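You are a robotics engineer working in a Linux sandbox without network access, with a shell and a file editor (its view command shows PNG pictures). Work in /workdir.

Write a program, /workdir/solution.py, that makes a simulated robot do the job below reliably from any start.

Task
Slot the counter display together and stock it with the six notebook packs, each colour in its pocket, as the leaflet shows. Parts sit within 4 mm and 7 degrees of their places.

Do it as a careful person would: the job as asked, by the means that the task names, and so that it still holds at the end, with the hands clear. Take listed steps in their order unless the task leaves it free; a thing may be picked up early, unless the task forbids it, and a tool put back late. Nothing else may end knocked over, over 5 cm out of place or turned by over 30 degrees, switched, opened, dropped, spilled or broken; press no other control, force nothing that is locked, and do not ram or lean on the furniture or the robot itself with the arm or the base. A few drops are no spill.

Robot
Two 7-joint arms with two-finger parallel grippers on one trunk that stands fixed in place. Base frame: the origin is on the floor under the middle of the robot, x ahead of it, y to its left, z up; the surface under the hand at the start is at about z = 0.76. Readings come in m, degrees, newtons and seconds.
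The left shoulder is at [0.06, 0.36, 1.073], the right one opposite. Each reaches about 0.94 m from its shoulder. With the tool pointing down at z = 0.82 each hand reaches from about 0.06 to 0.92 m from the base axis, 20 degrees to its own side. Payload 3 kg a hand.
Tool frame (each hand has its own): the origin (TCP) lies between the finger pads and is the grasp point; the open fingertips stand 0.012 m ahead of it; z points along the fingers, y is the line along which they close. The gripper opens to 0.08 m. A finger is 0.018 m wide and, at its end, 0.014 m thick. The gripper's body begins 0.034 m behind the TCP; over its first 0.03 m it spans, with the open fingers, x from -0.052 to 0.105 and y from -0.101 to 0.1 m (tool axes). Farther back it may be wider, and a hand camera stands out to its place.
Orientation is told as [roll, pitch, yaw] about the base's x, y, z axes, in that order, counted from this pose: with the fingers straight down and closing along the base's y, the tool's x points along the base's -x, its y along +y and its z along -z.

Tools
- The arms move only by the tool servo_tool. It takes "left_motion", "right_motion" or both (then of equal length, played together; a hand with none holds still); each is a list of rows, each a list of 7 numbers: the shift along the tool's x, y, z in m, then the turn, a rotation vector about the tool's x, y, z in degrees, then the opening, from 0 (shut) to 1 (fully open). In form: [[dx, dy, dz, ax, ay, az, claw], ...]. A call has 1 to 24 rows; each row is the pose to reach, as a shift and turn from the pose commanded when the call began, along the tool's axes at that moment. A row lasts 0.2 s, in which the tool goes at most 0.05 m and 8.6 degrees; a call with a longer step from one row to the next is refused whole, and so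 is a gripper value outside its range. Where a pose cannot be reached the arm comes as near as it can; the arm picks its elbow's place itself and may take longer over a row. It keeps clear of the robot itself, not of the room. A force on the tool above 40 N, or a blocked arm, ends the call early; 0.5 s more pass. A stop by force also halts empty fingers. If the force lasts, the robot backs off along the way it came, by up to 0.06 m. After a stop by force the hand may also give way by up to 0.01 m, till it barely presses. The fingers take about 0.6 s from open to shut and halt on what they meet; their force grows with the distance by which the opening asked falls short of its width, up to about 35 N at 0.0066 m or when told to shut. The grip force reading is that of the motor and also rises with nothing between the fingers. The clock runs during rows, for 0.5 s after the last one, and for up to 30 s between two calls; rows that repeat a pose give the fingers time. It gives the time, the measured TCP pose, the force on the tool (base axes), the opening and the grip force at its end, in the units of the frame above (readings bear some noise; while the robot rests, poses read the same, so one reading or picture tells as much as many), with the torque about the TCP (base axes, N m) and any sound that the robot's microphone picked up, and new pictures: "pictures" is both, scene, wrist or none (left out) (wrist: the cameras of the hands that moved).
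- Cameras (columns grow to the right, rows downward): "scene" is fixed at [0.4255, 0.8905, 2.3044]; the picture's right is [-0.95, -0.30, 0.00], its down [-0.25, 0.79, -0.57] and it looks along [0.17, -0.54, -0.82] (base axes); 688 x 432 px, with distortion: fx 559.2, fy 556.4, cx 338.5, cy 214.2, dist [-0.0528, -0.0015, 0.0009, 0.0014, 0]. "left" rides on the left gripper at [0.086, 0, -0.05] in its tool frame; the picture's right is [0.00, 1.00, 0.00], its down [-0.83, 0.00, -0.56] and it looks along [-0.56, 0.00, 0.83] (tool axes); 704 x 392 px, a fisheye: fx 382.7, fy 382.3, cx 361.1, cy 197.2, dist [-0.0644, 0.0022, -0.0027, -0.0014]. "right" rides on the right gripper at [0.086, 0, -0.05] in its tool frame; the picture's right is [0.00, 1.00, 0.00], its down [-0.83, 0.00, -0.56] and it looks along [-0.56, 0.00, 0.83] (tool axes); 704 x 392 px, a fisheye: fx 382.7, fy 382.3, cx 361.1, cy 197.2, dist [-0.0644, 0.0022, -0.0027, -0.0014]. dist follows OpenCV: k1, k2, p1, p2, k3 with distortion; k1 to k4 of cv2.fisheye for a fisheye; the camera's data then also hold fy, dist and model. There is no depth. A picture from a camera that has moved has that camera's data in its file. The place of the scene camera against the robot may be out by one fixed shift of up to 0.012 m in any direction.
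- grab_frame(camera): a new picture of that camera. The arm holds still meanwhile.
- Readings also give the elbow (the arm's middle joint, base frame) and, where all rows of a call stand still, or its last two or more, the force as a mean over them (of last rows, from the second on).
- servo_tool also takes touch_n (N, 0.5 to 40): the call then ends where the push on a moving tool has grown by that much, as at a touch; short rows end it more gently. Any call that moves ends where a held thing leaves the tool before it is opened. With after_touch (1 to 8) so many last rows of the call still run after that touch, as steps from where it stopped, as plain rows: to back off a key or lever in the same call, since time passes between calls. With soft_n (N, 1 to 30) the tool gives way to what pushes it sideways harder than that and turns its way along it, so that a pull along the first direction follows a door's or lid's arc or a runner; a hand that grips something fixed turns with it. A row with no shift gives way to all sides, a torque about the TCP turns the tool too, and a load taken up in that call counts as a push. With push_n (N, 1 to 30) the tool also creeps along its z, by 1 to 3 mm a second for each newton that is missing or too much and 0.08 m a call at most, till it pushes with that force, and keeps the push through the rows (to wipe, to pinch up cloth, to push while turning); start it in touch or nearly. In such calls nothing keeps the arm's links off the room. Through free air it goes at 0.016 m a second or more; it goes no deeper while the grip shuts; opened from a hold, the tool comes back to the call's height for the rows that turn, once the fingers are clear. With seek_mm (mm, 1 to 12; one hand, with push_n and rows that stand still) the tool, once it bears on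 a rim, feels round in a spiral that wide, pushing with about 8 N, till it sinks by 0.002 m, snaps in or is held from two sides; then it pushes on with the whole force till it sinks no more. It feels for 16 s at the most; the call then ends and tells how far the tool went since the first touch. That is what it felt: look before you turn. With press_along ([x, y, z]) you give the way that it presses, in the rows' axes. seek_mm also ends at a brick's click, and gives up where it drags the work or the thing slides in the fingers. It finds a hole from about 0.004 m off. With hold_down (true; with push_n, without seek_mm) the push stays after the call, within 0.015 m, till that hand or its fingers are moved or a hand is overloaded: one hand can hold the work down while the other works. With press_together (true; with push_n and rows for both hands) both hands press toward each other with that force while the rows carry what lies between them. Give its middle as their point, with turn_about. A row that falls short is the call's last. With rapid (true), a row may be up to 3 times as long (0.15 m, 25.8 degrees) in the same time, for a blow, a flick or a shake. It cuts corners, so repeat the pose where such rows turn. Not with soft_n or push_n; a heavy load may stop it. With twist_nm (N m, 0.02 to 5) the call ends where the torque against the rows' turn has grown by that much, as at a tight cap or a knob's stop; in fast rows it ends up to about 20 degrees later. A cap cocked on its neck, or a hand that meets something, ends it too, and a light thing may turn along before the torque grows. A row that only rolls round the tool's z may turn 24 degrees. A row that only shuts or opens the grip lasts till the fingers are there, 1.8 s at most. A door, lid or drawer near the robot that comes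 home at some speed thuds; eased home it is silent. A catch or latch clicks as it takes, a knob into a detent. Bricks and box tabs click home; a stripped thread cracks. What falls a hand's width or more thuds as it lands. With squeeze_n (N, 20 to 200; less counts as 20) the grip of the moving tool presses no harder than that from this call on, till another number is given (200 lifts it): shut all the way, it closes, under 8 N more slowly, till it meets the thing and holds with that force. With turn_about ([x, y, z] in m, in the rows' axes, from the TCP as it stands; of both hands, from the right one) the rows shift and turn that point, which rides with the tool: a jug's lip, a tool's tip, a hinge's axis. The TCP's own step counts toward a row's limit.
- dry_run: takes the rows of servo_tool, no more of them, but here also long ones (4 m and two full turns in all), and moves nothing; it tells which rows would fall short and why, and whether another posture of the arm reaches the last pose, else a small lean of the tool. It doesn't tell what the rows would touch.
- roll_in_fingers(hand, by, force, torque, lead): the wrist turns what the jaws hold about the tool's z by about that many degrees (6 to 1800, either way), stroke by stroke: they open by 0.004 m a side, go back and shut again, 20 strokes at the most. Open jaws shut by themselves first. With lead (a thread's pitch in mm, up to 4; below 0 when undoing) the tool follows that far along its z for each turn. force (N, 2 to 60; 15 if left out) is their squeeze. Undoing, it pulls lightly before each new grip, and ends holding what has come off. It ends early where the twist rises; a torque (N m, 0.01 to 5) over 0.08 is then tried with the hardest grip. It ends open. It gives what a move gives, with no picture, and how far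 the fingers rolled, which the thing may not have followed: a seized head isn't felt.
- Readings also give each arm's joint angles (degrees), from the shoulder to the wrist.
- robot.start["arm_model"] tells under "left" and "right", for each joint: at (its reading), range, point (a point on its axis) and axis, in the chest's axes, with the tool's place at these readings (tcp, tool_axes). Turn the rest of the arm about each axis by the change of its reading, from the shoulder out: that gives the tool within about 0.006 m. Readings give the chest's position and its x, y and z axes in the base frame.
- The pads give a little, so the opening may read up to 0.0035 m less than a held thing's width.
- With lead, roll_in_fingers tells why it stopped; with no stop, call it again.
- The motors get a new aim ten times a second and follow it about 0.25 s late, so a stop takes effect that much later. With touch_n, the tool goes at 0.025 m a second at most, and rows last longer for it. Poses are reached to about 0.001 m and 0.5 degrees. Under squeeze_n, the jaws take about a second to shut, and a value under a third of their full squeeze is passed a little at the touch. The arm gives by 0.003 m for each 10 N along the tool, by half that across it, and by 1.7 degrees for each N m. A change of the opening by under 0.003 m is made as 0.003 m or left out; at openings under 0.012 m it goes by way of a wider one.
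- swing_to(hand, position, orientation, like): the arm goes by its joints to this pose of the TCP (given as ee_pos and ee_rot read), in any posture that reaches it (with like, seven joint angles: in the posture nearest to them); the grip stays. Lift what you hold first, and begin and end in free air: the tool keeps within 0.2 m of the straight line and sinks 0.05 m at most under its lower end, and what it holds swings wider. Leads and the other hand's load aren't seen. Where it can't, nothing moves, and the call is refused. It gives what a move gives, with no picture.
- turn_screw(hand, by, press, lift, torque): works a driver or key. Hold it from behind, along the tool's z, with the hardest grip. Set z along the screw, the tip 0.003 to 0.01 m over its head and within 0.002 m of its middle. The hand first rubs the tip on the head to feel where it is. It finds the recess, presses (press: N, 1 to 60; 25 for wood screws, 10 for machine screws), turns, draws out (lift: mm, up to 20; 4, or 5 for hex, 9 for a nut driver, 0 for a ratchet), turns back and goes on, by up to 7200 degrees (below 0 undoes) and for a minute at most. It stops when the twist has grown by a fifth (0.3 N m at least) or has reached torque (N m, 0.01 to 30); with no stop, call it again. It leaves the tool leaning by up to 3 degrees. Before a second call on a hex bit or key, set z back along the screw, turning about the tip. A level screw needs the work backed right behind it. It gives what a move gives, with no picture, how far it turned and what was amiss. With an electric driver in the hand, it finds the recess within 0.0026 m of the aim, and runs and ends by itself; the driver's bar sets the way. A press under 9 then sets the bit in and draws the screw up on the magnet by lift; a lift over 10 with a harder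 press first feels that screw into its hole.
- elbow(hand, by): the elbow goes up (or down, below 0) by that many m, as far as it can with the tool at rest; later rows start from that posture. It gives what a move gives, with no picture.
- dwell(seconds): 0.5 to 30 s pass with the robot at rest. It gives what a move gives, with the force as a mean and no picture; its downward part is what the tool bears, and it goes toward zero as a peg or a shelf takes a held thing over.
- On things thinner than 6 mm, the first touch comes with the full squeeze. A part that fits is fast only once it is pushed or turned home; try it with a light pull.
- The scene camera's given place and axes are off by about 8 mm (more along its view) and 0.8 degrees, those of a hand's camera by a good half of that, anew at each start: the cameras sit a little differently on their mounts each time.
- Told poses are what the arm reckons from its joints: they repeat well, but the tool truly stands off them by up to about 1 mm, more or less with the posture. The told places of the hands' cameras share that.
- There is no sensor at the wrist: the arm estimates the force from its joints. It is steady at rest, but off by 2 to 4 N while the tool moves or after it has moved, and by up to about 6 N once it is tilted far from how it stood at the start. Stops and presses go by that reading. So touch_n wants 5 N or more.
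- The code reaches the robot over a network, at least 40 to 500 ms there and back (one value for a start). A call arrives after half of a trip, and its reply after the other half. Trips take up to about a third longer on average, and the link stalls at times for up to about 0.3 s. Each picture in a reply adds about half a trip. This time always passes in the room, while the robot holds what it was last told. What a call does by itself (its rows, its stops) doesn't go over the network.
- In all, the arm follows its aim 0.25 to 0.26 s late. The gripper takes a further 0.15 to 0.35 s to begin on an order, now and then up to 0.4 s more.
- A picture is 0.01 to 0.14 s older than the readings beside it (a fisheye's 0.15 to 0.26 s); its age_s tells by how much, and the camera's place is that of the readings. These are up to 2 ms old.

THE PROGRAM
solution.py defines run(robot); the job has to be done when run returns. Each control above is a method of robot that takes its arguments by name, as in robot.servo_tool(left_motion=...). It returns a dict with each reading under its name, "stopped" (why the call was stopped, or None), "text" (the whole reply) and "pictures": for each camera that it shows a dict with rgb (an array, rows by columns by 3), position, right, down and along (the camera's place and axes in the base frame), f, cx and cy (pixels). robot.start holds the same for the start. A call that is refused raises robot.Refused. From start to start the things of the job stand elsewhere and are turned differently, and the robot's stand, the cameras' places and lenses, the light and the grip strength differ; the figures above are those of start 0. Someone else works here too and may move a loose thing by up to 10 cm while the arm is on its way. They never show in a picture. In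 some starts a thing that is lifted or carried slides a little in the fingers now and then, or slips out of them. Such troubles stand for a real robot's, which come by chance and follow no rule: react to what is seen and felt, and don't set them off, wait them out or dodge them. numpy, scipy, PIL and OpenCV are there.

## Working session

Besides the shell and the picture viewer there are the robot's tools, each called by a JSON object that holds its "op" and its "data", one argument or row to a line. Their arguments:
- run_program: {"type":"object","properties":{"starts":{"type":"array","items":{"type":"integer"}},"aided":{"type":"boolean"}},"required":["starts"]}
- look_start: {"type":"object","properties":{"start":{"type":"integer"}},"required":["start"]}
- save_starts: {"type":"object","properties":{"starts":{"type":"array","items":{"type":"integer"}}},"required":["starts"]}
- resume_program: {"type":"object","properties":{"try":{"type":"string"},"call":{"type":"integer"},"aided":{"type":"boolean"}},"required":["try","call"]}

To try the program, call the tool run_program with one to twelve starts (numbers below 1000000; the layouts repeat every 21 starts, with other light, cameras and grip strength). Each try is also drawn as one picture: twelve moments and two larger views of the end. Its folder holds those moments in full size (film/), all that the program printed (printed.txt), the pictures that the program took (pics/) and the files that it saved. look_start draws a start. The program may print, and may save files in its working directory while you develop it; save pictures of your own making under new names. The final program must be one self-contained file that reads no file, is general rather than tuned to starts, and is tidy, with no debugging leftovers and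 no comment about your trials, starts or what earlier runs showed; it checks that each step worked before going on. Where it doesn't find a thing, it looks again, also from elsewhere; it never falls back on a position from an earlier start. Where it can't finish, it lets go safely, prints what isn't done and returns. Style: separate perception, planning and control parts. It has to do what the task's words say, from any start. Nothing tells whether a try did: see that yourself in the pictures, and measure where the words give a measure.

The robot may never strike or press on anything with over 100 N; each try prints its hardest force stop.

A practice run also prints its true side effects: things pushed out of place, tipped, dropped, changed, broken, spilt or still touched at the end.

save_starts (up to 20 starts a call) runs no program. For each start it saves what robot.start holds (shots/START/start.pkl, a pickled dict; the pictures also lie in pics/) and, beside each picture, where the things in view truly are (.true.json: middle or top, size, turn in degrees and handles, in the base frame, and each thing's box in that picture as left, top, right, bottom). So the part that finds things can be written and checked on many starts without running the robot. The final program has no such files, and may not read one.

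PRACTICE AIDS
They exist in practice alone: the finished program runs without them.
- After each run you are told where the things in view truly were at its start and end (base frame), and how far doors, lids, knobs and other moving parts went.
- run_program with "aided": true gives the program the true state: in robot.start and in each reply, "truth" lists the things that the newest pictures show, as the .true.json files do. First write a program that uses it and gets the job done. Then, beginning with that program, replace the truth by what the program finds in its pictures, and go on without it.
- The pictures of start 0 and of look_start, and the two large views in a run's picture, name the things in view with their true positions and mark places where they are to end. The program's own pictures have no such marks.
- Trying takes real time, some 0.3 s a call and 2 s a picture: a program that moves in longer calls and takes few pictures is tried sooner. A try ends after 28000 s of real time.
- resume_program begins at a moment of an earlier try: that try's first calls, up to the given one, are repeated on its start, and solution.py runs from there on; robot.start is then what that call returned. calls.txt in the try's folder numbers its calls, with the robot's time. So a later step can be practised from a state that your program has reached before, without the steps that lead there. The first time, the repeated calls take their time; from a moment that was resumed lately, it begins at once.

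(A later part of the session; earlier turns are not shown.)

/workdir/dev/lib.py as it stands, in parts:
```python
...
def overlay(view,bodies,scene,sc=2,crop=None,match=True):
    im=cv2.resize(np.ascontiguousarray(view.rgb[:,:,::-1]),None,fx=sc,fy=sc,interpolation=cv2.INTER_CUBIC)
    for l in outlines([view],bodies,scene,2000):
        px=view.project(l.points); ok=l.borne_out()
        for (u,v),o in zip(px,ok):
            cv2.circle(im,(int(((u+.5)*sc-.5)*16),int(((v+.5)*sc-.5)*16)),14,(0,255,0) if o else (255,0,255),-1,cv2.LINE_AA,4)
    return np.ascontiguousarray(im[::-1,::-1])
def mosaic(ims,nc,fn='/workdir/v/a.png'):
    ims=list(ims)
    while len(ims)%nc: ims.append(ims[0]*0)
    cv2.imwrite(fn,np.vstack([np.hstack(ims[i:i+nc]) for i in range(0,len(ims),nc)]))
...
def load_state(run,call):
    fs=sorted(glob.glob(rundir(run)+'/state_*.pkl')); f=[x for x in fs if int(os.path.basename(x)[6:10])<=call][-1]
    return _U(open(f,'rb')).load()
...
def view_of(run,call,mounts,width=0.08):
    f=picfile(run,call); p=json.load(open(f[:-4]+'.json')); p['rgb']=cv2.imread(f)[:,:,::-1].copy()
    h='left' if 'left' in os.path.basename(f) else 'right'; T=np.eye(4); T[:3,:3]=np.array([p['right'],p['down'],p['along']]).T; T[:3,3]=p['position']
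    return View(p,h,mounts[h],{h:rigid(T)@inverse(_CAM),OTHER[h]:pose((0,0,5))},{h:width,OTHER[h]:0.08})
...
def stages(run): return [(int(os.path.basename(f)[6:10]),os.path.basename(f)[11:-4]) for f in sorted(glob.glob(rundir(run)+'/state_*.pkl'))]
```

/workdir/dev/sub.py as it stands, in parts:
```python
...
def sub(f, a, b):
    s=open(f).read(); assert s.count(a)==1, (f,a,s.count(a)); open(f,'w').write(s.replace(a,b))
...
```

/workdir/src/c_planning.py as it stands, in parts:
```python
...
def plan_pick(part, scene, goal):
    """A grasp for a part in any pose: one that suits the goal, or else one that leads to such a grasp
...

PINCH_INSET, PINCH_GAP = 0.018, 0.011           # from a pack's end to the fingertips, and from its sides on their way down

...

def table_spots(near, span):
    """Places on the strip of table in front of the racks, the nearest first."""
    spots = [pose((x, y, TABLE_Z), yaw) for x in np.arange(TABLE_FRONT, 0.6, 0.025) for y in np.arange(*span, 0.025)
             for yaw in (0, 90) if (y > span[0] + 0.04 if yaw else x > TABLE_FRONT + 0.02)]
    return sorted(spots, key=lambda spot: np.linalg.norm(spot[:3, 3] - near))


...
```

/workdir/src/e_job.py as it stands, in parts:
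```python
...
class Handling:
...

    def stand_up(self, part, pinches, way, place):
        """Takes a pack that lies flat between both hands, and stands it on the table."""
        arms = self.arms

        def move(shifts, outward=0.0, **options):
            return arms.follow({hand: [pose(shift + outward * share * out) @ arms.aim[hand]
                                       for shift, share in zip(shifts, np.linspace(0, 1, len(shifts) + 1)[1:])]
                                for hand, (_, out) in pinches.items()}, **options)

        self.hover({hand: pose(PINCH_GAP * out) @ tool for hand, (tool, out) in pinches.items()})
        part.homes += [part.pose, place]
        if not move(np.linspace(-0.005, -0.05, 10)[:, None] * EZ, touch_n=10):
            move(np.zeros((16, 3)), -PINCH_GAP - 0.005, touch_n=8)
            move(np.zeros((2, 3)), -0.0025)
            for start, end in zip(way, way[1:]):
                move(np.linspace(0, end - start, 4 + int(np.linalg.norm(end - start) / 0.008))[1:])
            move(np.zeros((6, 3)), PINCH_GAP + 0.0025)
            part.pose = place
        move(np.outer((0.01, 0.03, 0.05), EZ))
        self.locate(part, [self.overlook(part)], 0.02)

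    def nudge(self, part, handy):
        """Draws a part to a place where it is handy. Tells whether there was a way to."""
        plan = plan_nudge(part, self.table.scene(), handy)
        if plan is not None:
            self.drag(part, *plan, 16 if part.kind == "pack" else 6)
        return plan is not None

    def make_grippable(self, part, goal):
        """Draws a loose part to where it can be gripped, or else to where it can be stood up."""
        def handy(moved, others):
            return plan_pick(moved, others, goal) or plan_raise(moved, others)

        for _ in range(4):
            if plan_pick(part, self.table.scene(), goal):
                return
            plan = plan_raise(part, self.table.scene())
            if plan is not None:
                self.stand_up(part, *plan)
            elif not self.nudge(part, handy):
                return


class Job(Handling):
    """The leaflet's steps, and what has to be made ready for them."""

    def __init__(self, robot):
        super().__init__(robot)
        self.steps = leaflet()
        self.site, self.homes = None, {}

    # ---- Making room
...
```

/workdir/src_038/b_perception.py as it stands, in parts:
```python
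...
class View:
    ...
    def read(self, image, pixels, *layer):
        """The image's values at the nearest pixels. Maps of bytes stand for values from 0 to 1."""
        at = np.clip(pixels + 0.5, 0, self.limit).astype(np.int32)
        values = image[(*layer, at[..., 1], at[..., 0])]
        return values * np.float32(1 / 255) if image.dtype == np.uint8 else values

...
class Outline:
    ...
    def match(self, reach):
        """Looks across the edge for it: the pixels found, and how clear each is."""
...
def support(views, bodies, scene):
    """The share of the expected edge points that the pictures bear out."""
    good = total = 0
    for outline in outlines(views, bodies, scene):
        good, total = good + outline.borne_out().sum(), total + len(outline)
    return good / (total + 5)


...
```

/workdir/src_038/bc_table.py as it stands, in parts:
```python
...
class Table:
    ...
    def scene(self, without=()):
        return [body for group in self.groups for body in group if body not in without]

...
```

View /workdir/v/a.png

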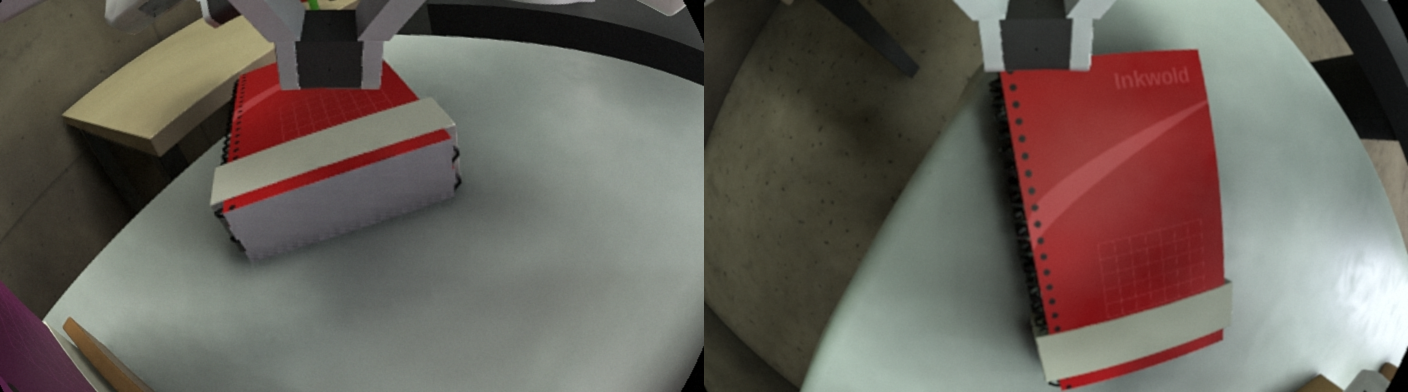

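```bash
cd /workdir; cp -r src src_pinch; cat dev/sub.py; python - <<'EOF'
exec(open('dev/sub.py').read())
s=open(C).read(); a=s.index('PINCH_INSET, PINCH_GAP ='); b=s.index('def table_spots'); open(C,'w').write(s[:a]+s[b:])
s=open(J).read(); a=s.index('    def stand_up('); b=s.index('    def nudge('); s=s[:a]+s[b:]
a=s.index('    def make_grippable('); b=s.index('class Job(')
s=s[:a]+'''    def make_grippable(self, part, goal):
        """Draws a loose part to where it can be gripped."""
        for _ in range(3):
            if plan_pick(part, self.table.scene(), goal) or not self.nudge(part, functools.partial(plan_pick, goal=goal)):
                return


'''+s[b:]
open(J,'w').write(s)
EOF
grep -n "stand_up\|plan_raise\|PINCH" src/*.py dev/hooks.py; cat dev/hooks.py | cut -c1-260; sed -n 1,150p src/b_perception.py | grep -n "def \|class "
```

```text
T='/workdir/src/bc_table.py'
A,B,S,C,D,J=['/workdir/src/'+n+'.py' for n in ('a_model','b_perception','bb_search','c_planning','d_control','e_job')]
def sub(f, a, b):
    s=open(f).read(); assert s.count(a)==1, (f,a,s.count(a)); open(f,'w').write(s.replace(a,b))
def between(f, a, b, new):
    s=open(f).read(); assert s.count(a)==1,(a,s.count(a)); i=s.index(a); j=s.index(b,i) if b else len(s); open(f,'w').write(s[:i]+new+s[j:])
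class _Done(BaseException): pass
def _rel(tb, p): return _fmt(inverse(tb.display[0].pose) @ p.pose)
_wrap(Table, 'read', None, lambda s, c, r, views: (_log('read ->', r, *[f"\n      {g[0].kind} {_fmt(g[0].pose)} sup {support(views, g, s.scene()):.2f}" for g in s.groups], [p.name for p in s.racks[1][1:]]), _save('read', views, s.scene(), s.scene(), r is not N
_wrap(Table, 'calibrate', None, lambda s, c, r, views, groups: (_log('mounts', *[_d(np.eye(4), s.mounts[h]) for h in HANDS], 'plinth', _fmt(s.display[0].pose)), len(groups) == 1 and _save('calib', views, groups[0], s.scene())))
_wrap(Table, 'confirm', lambda s, v, g, *a, **k: g[0].pose, lambda s, c, r, views, g, *a, **k: ((not r or gap_between(c, g[0].pose)[0] > 0.001) and _log('  confirm', g[0].kind, r, _d(c, g[0].pose), 'sup %.2f' % support(views, g, s.scene())), not r and _save('N
_wrap(Table, 'find_again', lambda s, v, g: g[0].pose, lambda s, c, r, views, g: (_log('  find_again', g[0].kind, r, _d(c, g[0].pose)), _save('again ' + g[0].kind, views, g, s.scene(), True)))
_wrap(Table, 'find_lost', lambda s, v, p, near: _dump(_S['job'], 'lost'), lambda s, c, r, views, p, near: (_log('  FOUND' if r else '  NOT FOUND', p.name, len(views), _fmt(p.pose), 'rel', _rel(s, p), 'sup %.2f' % support(views, [p], s.scene())), _save('lost ' 
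_wrap(Table, 'measure_part', lambda s, v, p, *a, **k: p.pose, lambda s, c, r, views, p, *a, **k: (_log('  part', p.name, r, _d(c, p.pose), 'sup %.2f' % support(views, [p], s.scene())), _save('part ' + p.name, views, [p], s.scene(), not r)))
_wrap(Table, 'measure_held', lambda s, v, p, *a, **k: (p.pose, s.display[0].pose), lambda s, c, r, views, p, *a, **k: (_log('  held', r, 'moved', _d(c[0], p.pose), 'disp', _d(c[1], s.display[0].pose), 'rel', _rel(s, p), 'sup', *['%.2f' % support([v], [p], [*s.
_wrap(Table, 'measure_offered', lambda s, v, p, *a, **k: p.pose, lambda s, c, r, views, p, *a, **k: (_log('  offered', r, 'moved', _d(c, p.pose), 'sup', *['%.2f' % support([v], [p], [*s.scene(), p]) for v in views]), _save('offered ' + p.name, views, [p], [*s.
def _stage(name):
    def before(s, *a, **k):
        tag = name + (' ' + a[0].name if a else '')
        _S['stage'] = _S.get('stage', 0) + 1; _S['job'] = s
        _dump(s, tag); _log('=====', tag)
        if _S['stage'] > _CFG.get('stages', 99): raise _Done()
    _wrap(Job, name, before)
    f = getattr(Job, name)
    def g(s, *a, **k):
        _S['job'] = s
        if _CFG.get('skip') and name != _CFG['skip']: return
        _CFG['skip'] = None
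        return f(s, *a, **k)
    setattr(Job, name, g)
for _n in ('survey', 'bring_plinth', 'calibrate', 'fit'): _stage(_n)
_wrap(Handling, 'close_on', None, lambda s, c, r, g, pl: _log(' close_on', g.part.name, g.hand, _fmt(g.grip @ DOWN), 'tool', _fmt(g.part.pose @ g.grip @ DOWN), r, 'w', s.arms.opening(g.hand)))
_wrap(Handling, 'lower', None, lambda s, c, r, h, d, *a: _log('  lower %.1f left %.1f' % (d * 1e3, r * 1e3)))
_wrap(Handling, 'drag', lambda s, g, h, t, n: _log(' drag', g.kind, h, len(t), _fmt(t[0] @ DOWN), _fmt(t[-1] @ DOWN)), lambda s, c, r, g, *a: _log(' dragged to', _fmt(g.pose)))
_wrap(Job, 'carry_plinth', lambda s, g: _log(' turn from', _fmt(s.table.display[0].pose)), lambda s, c, r, *a: _log(' turned', r, _fmt(s.table.display[0].pose)))
_wrap(Handling, 'rise_and_see', lambda s, hands, b, place: _log('  expected', _fmt(place)))
_wrap(Arms, 'follow', None, lambda s, c, r, paths, **k: len(paths) > 1 and _log('  two hands', len(paths['left']), 'Q', s.state['left_joint angles'], s.state['right_joint angles'], 'F', s.force('left'), s.force('right'), 'miss', *['%.1f' % (1e3 * gap_between(s
_wrap(Job, 'true_up', lambda s, st: _log(' TRUEUP', _rel(s.table, st.part)), lambda s, c, r, st: _log(' trued', _rel(s.table, st.part)))
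_fs = fit_shifted
def fit_shifted(views, body, others):
    b = body.pose; _fs(views, body, others)
    if body.pose is not b: _log('  SHIFTED', body.kind, _d(b, body.pose))
_wrap(Job, 'slide_rack', lambda s, r, g: _log(' slide', r[0].kind, _d(r[0].pose, g)))
_wrap(Handling, 'nudge', lambda s, r, k: _log(' nudge', r.kind, _fmt(r.pose)))
_wrap(Handling, 'hand_over', lambda s, h, g: _log(' HANDOVER from', h))
_wrap(Handling, 'put_down', lambda s, h, p: _log(' put_down', s.held[h].part.name, _fmt(p)))
_travel = Arms.travel
def _trav(s, hand, path, *a, **k):
    start = s.aim[hand]; q = s.state[hand + '_joint angles']
    try: return _travel(s, hand, path, *a, **k)
    except Trouble as e:
        w = Wrist(hand, path[-1])
        if 'lost what' not in str(e): _log('TRAVEL FAIL', hand, _fmt(start @ DOWN), '->', _fmt(path[-1] @ DOWN), 'at', _fmt(s.tool(hand) @ DOWN), 'q', q, '->', s.state[hand + '_joint angles'], 'wrist %.3f tw %.0f bend %.0f roll %.0f' % (w.stretch, w.twist, w.b
        raise
Arms.travel = _trav
_wrap(Job, 'insert', None, lambda s, c, r, h, place: _log(' inserted, height %.1f drop %.1f' % (s.height_over(h, place) * 1e3, r * 1e3)))
_wrap(Arms, 'unwind', lambda s, h, t: (s.state[h + '_joint angles'], _S['t']), lambda s, c, r, h, t: _log('  unwind', h, c[0], '->', s.state[h + '_joint angles'], '%.1fs' % (_S['t'] - c[1])))
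_ti = Trouble.__init__
def _tinit(s, *a): _ti(s, *a); _log('  Trouble:', *a)
Trouble.__init__ = _tinit
_wrap(Job, 'recover', lambda s, *a: _log('RECOVER'))
def _lose(s, part):
    if part not in s.lost:
        _log('SLIP/LOST', part.name, _fmt(part.pose)); _S['robot'].grab_frame(camera='scene')
_wrap(Table, 'lose', _lose)
_wrap(Handling, 'lift_out', lambda s, h: _log(' lift', s.held[h].part.name, h))
if _CFG.get('goon'):
    _persist = Job.persist
    def _pers(s, action, *a):
        try: return _persist(s, action, *a)
        except Trouble as e:
            if not a: raise
            _log('GAVE UP on', a[0].name, e); _S['robot'].grab_frame(camera='scene')
            s.finish(); s.steps.remove(a[0]); s.table.lost = []
    Job.persist = _pers
if 'attempts' in _CFG: ATTEMPTS = _CFG['attempts']
22:def spread_out(image, blur):
27:def direction_bins(normals):
32:class View:
37:    def __init__(self, picture, hand, mount, tools, openings):
53:    def project(self, points):
56:    def project_local(self, local):
63:    def shows(self, pixels, border=5):
67:    def read(self, image, pixels, *layer):
73:    def chroma(self):
85:    def colour_map(self, colour, blur=0.0):
104:    def edge_maps(self, blur=0.0):
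124:def free_share(eye, points, body, margin):
131:    def entry(lows, highs, rays):
144:def hidden(eye, points, body, margin):
148:def in_sight(view, points, others, own=None):
```

```bash
cd /workdir; ls -d runs/02[6-9]_* runs/03[0-8]_* | tr '\n' ' '; echo; cat > dev/chk.py <<'EOF'
exec(open('/workdir/dev/lib.py').read())
import re
def cases(prefixes):
    for d in sorted(x for p in prefixes for x in glob.glob(f'/workdir/runs/{p}*')):
        run = os.path.basename(d); L = open(d + '/log.txt').read().split('\n'); st = stages(run + '/'[:0])
        armed = False
        for l in L:
            if 'inserted' in l: armed = True
            m = re.match(r'\[ *(\d+) .*\]   part (.*) (True|False) \(.*sup (.*)', l)
            if m and armed:
                armed = False; n = int(m.group(1))
                yield run, n, m.group(2), m.group(3), float(m.group(4))
_rd = rundir
def rundir(run): return '/workdir/runs/' + run if os.path.isdir('/workdir/runs/' + run) else _rd(run)
def setup(run, n, name):
    nxt = [c for c, t in stages(run) if c >= n]
    if not nxt: return None
    job = load_state(run, nxt[0]); t = job.table
    steps = [s for s in job.steps if s.part in t.display and s.part.name == name]
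    if not steps or t.display[-1] is not steps[-1].part: return None
    step = steps[-1]
    views = [view_of(run, c, t.mounts) for c in (n - 1, n)]
    tools = {v.hand: v.hands[0].pose if False else None for v in views}
    return job, step, views
if __name__ == '__main__':
    import collections
    c = collections.defaultdict(list)
    for run, n, name, ok, sup in cases(['027', '028', '030', '031', '038']):
        c[name.split()[-1] if 'pack' in name else name].append((sup, run, n, ok))
    for k, v in c.items():
        v.sort(); print(k, len(v), 'median', v[len(v)//2][0], [(s, r[:3] + '_' + r[9:], n, o[0]) for s, r, n, o in v[:7]])
EOF
python dev/chk.py; sed -n 32,52p src/b_perception.py
```

```text
runs/026_start0 runs/026_start10 runs/026_start11 runs/026_start13 runs/026_start14 runs/026_start2 runs/026_start3 runs/026_start4 runs/026_start5 runs/026_start6 runs/026_start7 runs/026_start9 runs/027_start15 runs/027_start16 runs/027_start18 runs/027_start19 runs/027_start20 runs/027_start22 runs/027_start28 runs/027_start33 runs/028_start21 runs/028_start23 runs/028_start24 runs/028_start25 runs/028_start26 runs/028_start27 runs/028_start29 runs/028_start30 runs/029_start26 runs/030_start26 runs/031_start32 runs/031_start35 runs/031_start38 runs/031_start42 runs/031_start44 runs/031_start47 runs/031_start48 runs/032_start32 runs/033_start47 runs/034_start47 runs/035_start32 runs/035_start35 runs/035_start38 runs/035_start42 runs/035_start44 runs/035_start47 runs/035_start48 runs/036_start42 runs/037_start38 runs/038_start32 runs/038_start35 runs/038_start42 runs/038_start44 runs/038_start47 runs/038_start48 
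panel 81 median 0.81 [(0.49, '027_20', 249, 'T'), (0.55, '038_47', 325, 'T'), (0.67, '028_26', 309, 'T'), (0.67, '031_32', 325, 'T'), (0.67, '038_32', 352, 'T'), (0.68, '031_32', 360, 'T'), (0.71, '031_32', 439, 'T')]
price board 25 median 0.94 [(0.35, '038_47', 702, 'T'), (0.87, '027_33', 438, 'T'), (0.88, '028_23', 354, 'T'), (0.9, '031_48', 293, 'T'), (0.91, '027_18', 232, 'T'), (0.91, '027_28', 263, 'T'), (0.92, '031_35', 257, 'T')]
low board 24 median 0.94 [(0.89, '028_27', 379, 'T'), (0.9, '030_26', 694, 'T'), (0.92, '027_22', 329, 'T'), (0.92, '027_33', 466, 'T'), (0.92, '038_44', 436, 'T'), (0.93, '027_18', 276, 'T'), (0.93, '028_25', 513, 'T')]
high board 24 median 0.89 [(0.83, '028_26', 519, 'T'), (0.86, '027_20', 429, 'T'), (0.86, '028_23', 437, 'T'), (0.86, '028_24', 498, 'T'), (0.86, '030_26', 726, 'T'), (0.87, '027_33', 501, 'T'), (0.87, '038_32', 532, 'T')]
tall board 24 median 0.84 [(0.74, '028_27', 437, 'T'), (0.78, '027_33', 544, 'T'), (0.8, '027_20', 549, 'T'), (0.81, '027_28', 364, 'T'), (0.81, '028_21', 385, 'T'), (0.81, '028_30', 530, 'T'), (0.82, '027_15', 362, 'T')]
low riser 46 median 0.81 [(0.68, '028_25', 623, 'T'), (0.73, '038_42', 517, 'T'), (0.74, '028_24', 570, 'T'), (0.76, '027_15', 402, 'T'), (0.76, '028_25', 655, 'T'), (0.76, '028_29', 440, 'T'), (0.77, '027_16', 407, 'T')]
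tall riser 48 median 0.83 [(0.11, '028_25', 696, 'F'), (0.65, '027_19', 494, 'T'), (0.75, '030_26', 957, 'T'), (0.78, '027_15', 489, 'T'), (0.78, '027_16', 439, 'T'), (0.78, '027_20', 652, 'T'), (0.79, '027_16', 474, 'T')]
pack 138 median 0.76 [(0.33, '028_21', 751, 'F'), (0.34, '028_24', 859, 'T'), (0.41, '027_33', 895, 'T'), (0.59, '027_18', 644, 'T'), (0.61, '027_20', 968, 'T'), (0.63, '028_24', 830, 'T'), (0.63, '038_32', 800, 'T')]
post 43 median 0.8 [(0.42, '028_29', 753, 'T'), (0.44, '028_30', 910, 'T'), (0.6, '031_48', 752, 'T'), (0.68, '028_30', 939, 'T'), (0.71, '028_26', 949, 'T'), (0.71, '028_29', 800, 'T'), (0.71, '031_42', 816, 'T')]
header 22 median 0.84 [(0.13, '027_33', 1222, 'F'), (0.14, '028_29', 900, 'F'), (0.17, '028_29', 976, 'F'), (0.19, '028_29', 829, 'F'), (0.29, '027_33', 1146, 'F'), (0.29, '028_24', 956, 'F'), (0.61, '027_20', 1168, 'T')]
class View:
    """One picture of a hand's fisheye camera, with that camera's place."""

    BINS = 8

    def __init__(self, picture, hand, mount, tools, openings):
        self.hand, self.rgb = hand, np.asarray(picture["rgb"])
        axes = np.array([picture["right"], picture["down"], picture["along"]], float).T
        self.told = np.eye(4)
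        self.told[:3, :3] = Rotation.from_matrix(axes).as_matrix()
        self.told[:3, 3] = picture["position"]
        self.pose = self.told @ mount
        self.focus = np.array([picture["f"], picture.get("fy", picture["f"])], np.float32)
        self.centre = np.array([picture["cx"], picture["cy"]], np.float32)
        self.dist = [float(k) for k in picture["dist"][:4]]
        self.limit = np.array(self.rgb.shape[1::-1]) - 1
        self.hands = [body for h in HANDS for body in hand_bodies(tools[h], openings[h])
                      if h != hand or body.kind == "fingers"]
        self.image = np.sqrt(cv2.GaussianBlur(self.rgb.astype(np.float32), (0, 0), 0.7) + 12) * 20
        self.maps = {}
```

```bash
cd /workdir; cat > dev/chk2.py <<'EOF'
exec(open('/workdir/dev/chk.py').read().split("if __name__")[0])
ims = []
for run, n, name in eval(sys.argv[1]):
    r = setup(run, n, name)
    if r is None: print('none', run); continue
    job, step, views = r; t = job.table
    print(run, name, 'rel to place', dd(t.display[0].pose @ step.place, step.part.pose), support(views, [step.part], t.scene()))
    ims += [overlay(v, [step.part], t.scene(), 1) for v in views]
mosaic(ims, 2)
EOF
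python dev/chk2.py "[('027_start20',249,'panel'),('038_start47',325,'panel'),('028_start24',859,'purple pack'),('027_start33',895,'purple pack')]" 2>&1 | tail; grep -h "\] *part .*pack" runs/028_start24/log.txt runs/027_start33/log.txt | grep -E "^\[ (859|895)"
```

```text
027_start20 panel rel to place (2.30 -0.60 -0.01 | 0.06 -0.67 0.54) 0.459915611814346
038_start47 panel rel to place (-1.06 -0.21 -0.15 | -0.16 0.47 -0.19) 0.1388888888888889
028_start24 purple pack rel to place (-0.26 -0.31 0.29 | 0.08 0.00 0.03) 0.3125
none 027_start33
[ 859 1515.8]   part purple pack True (-0.26 -0.31 0.29 | 0.08 0.00 0.03) sup 0.34
[ 895 1795.7]   part green pack True (4.20 -2.52 -1.06 | 0.01 0.34 0.22) sup 0.41
```

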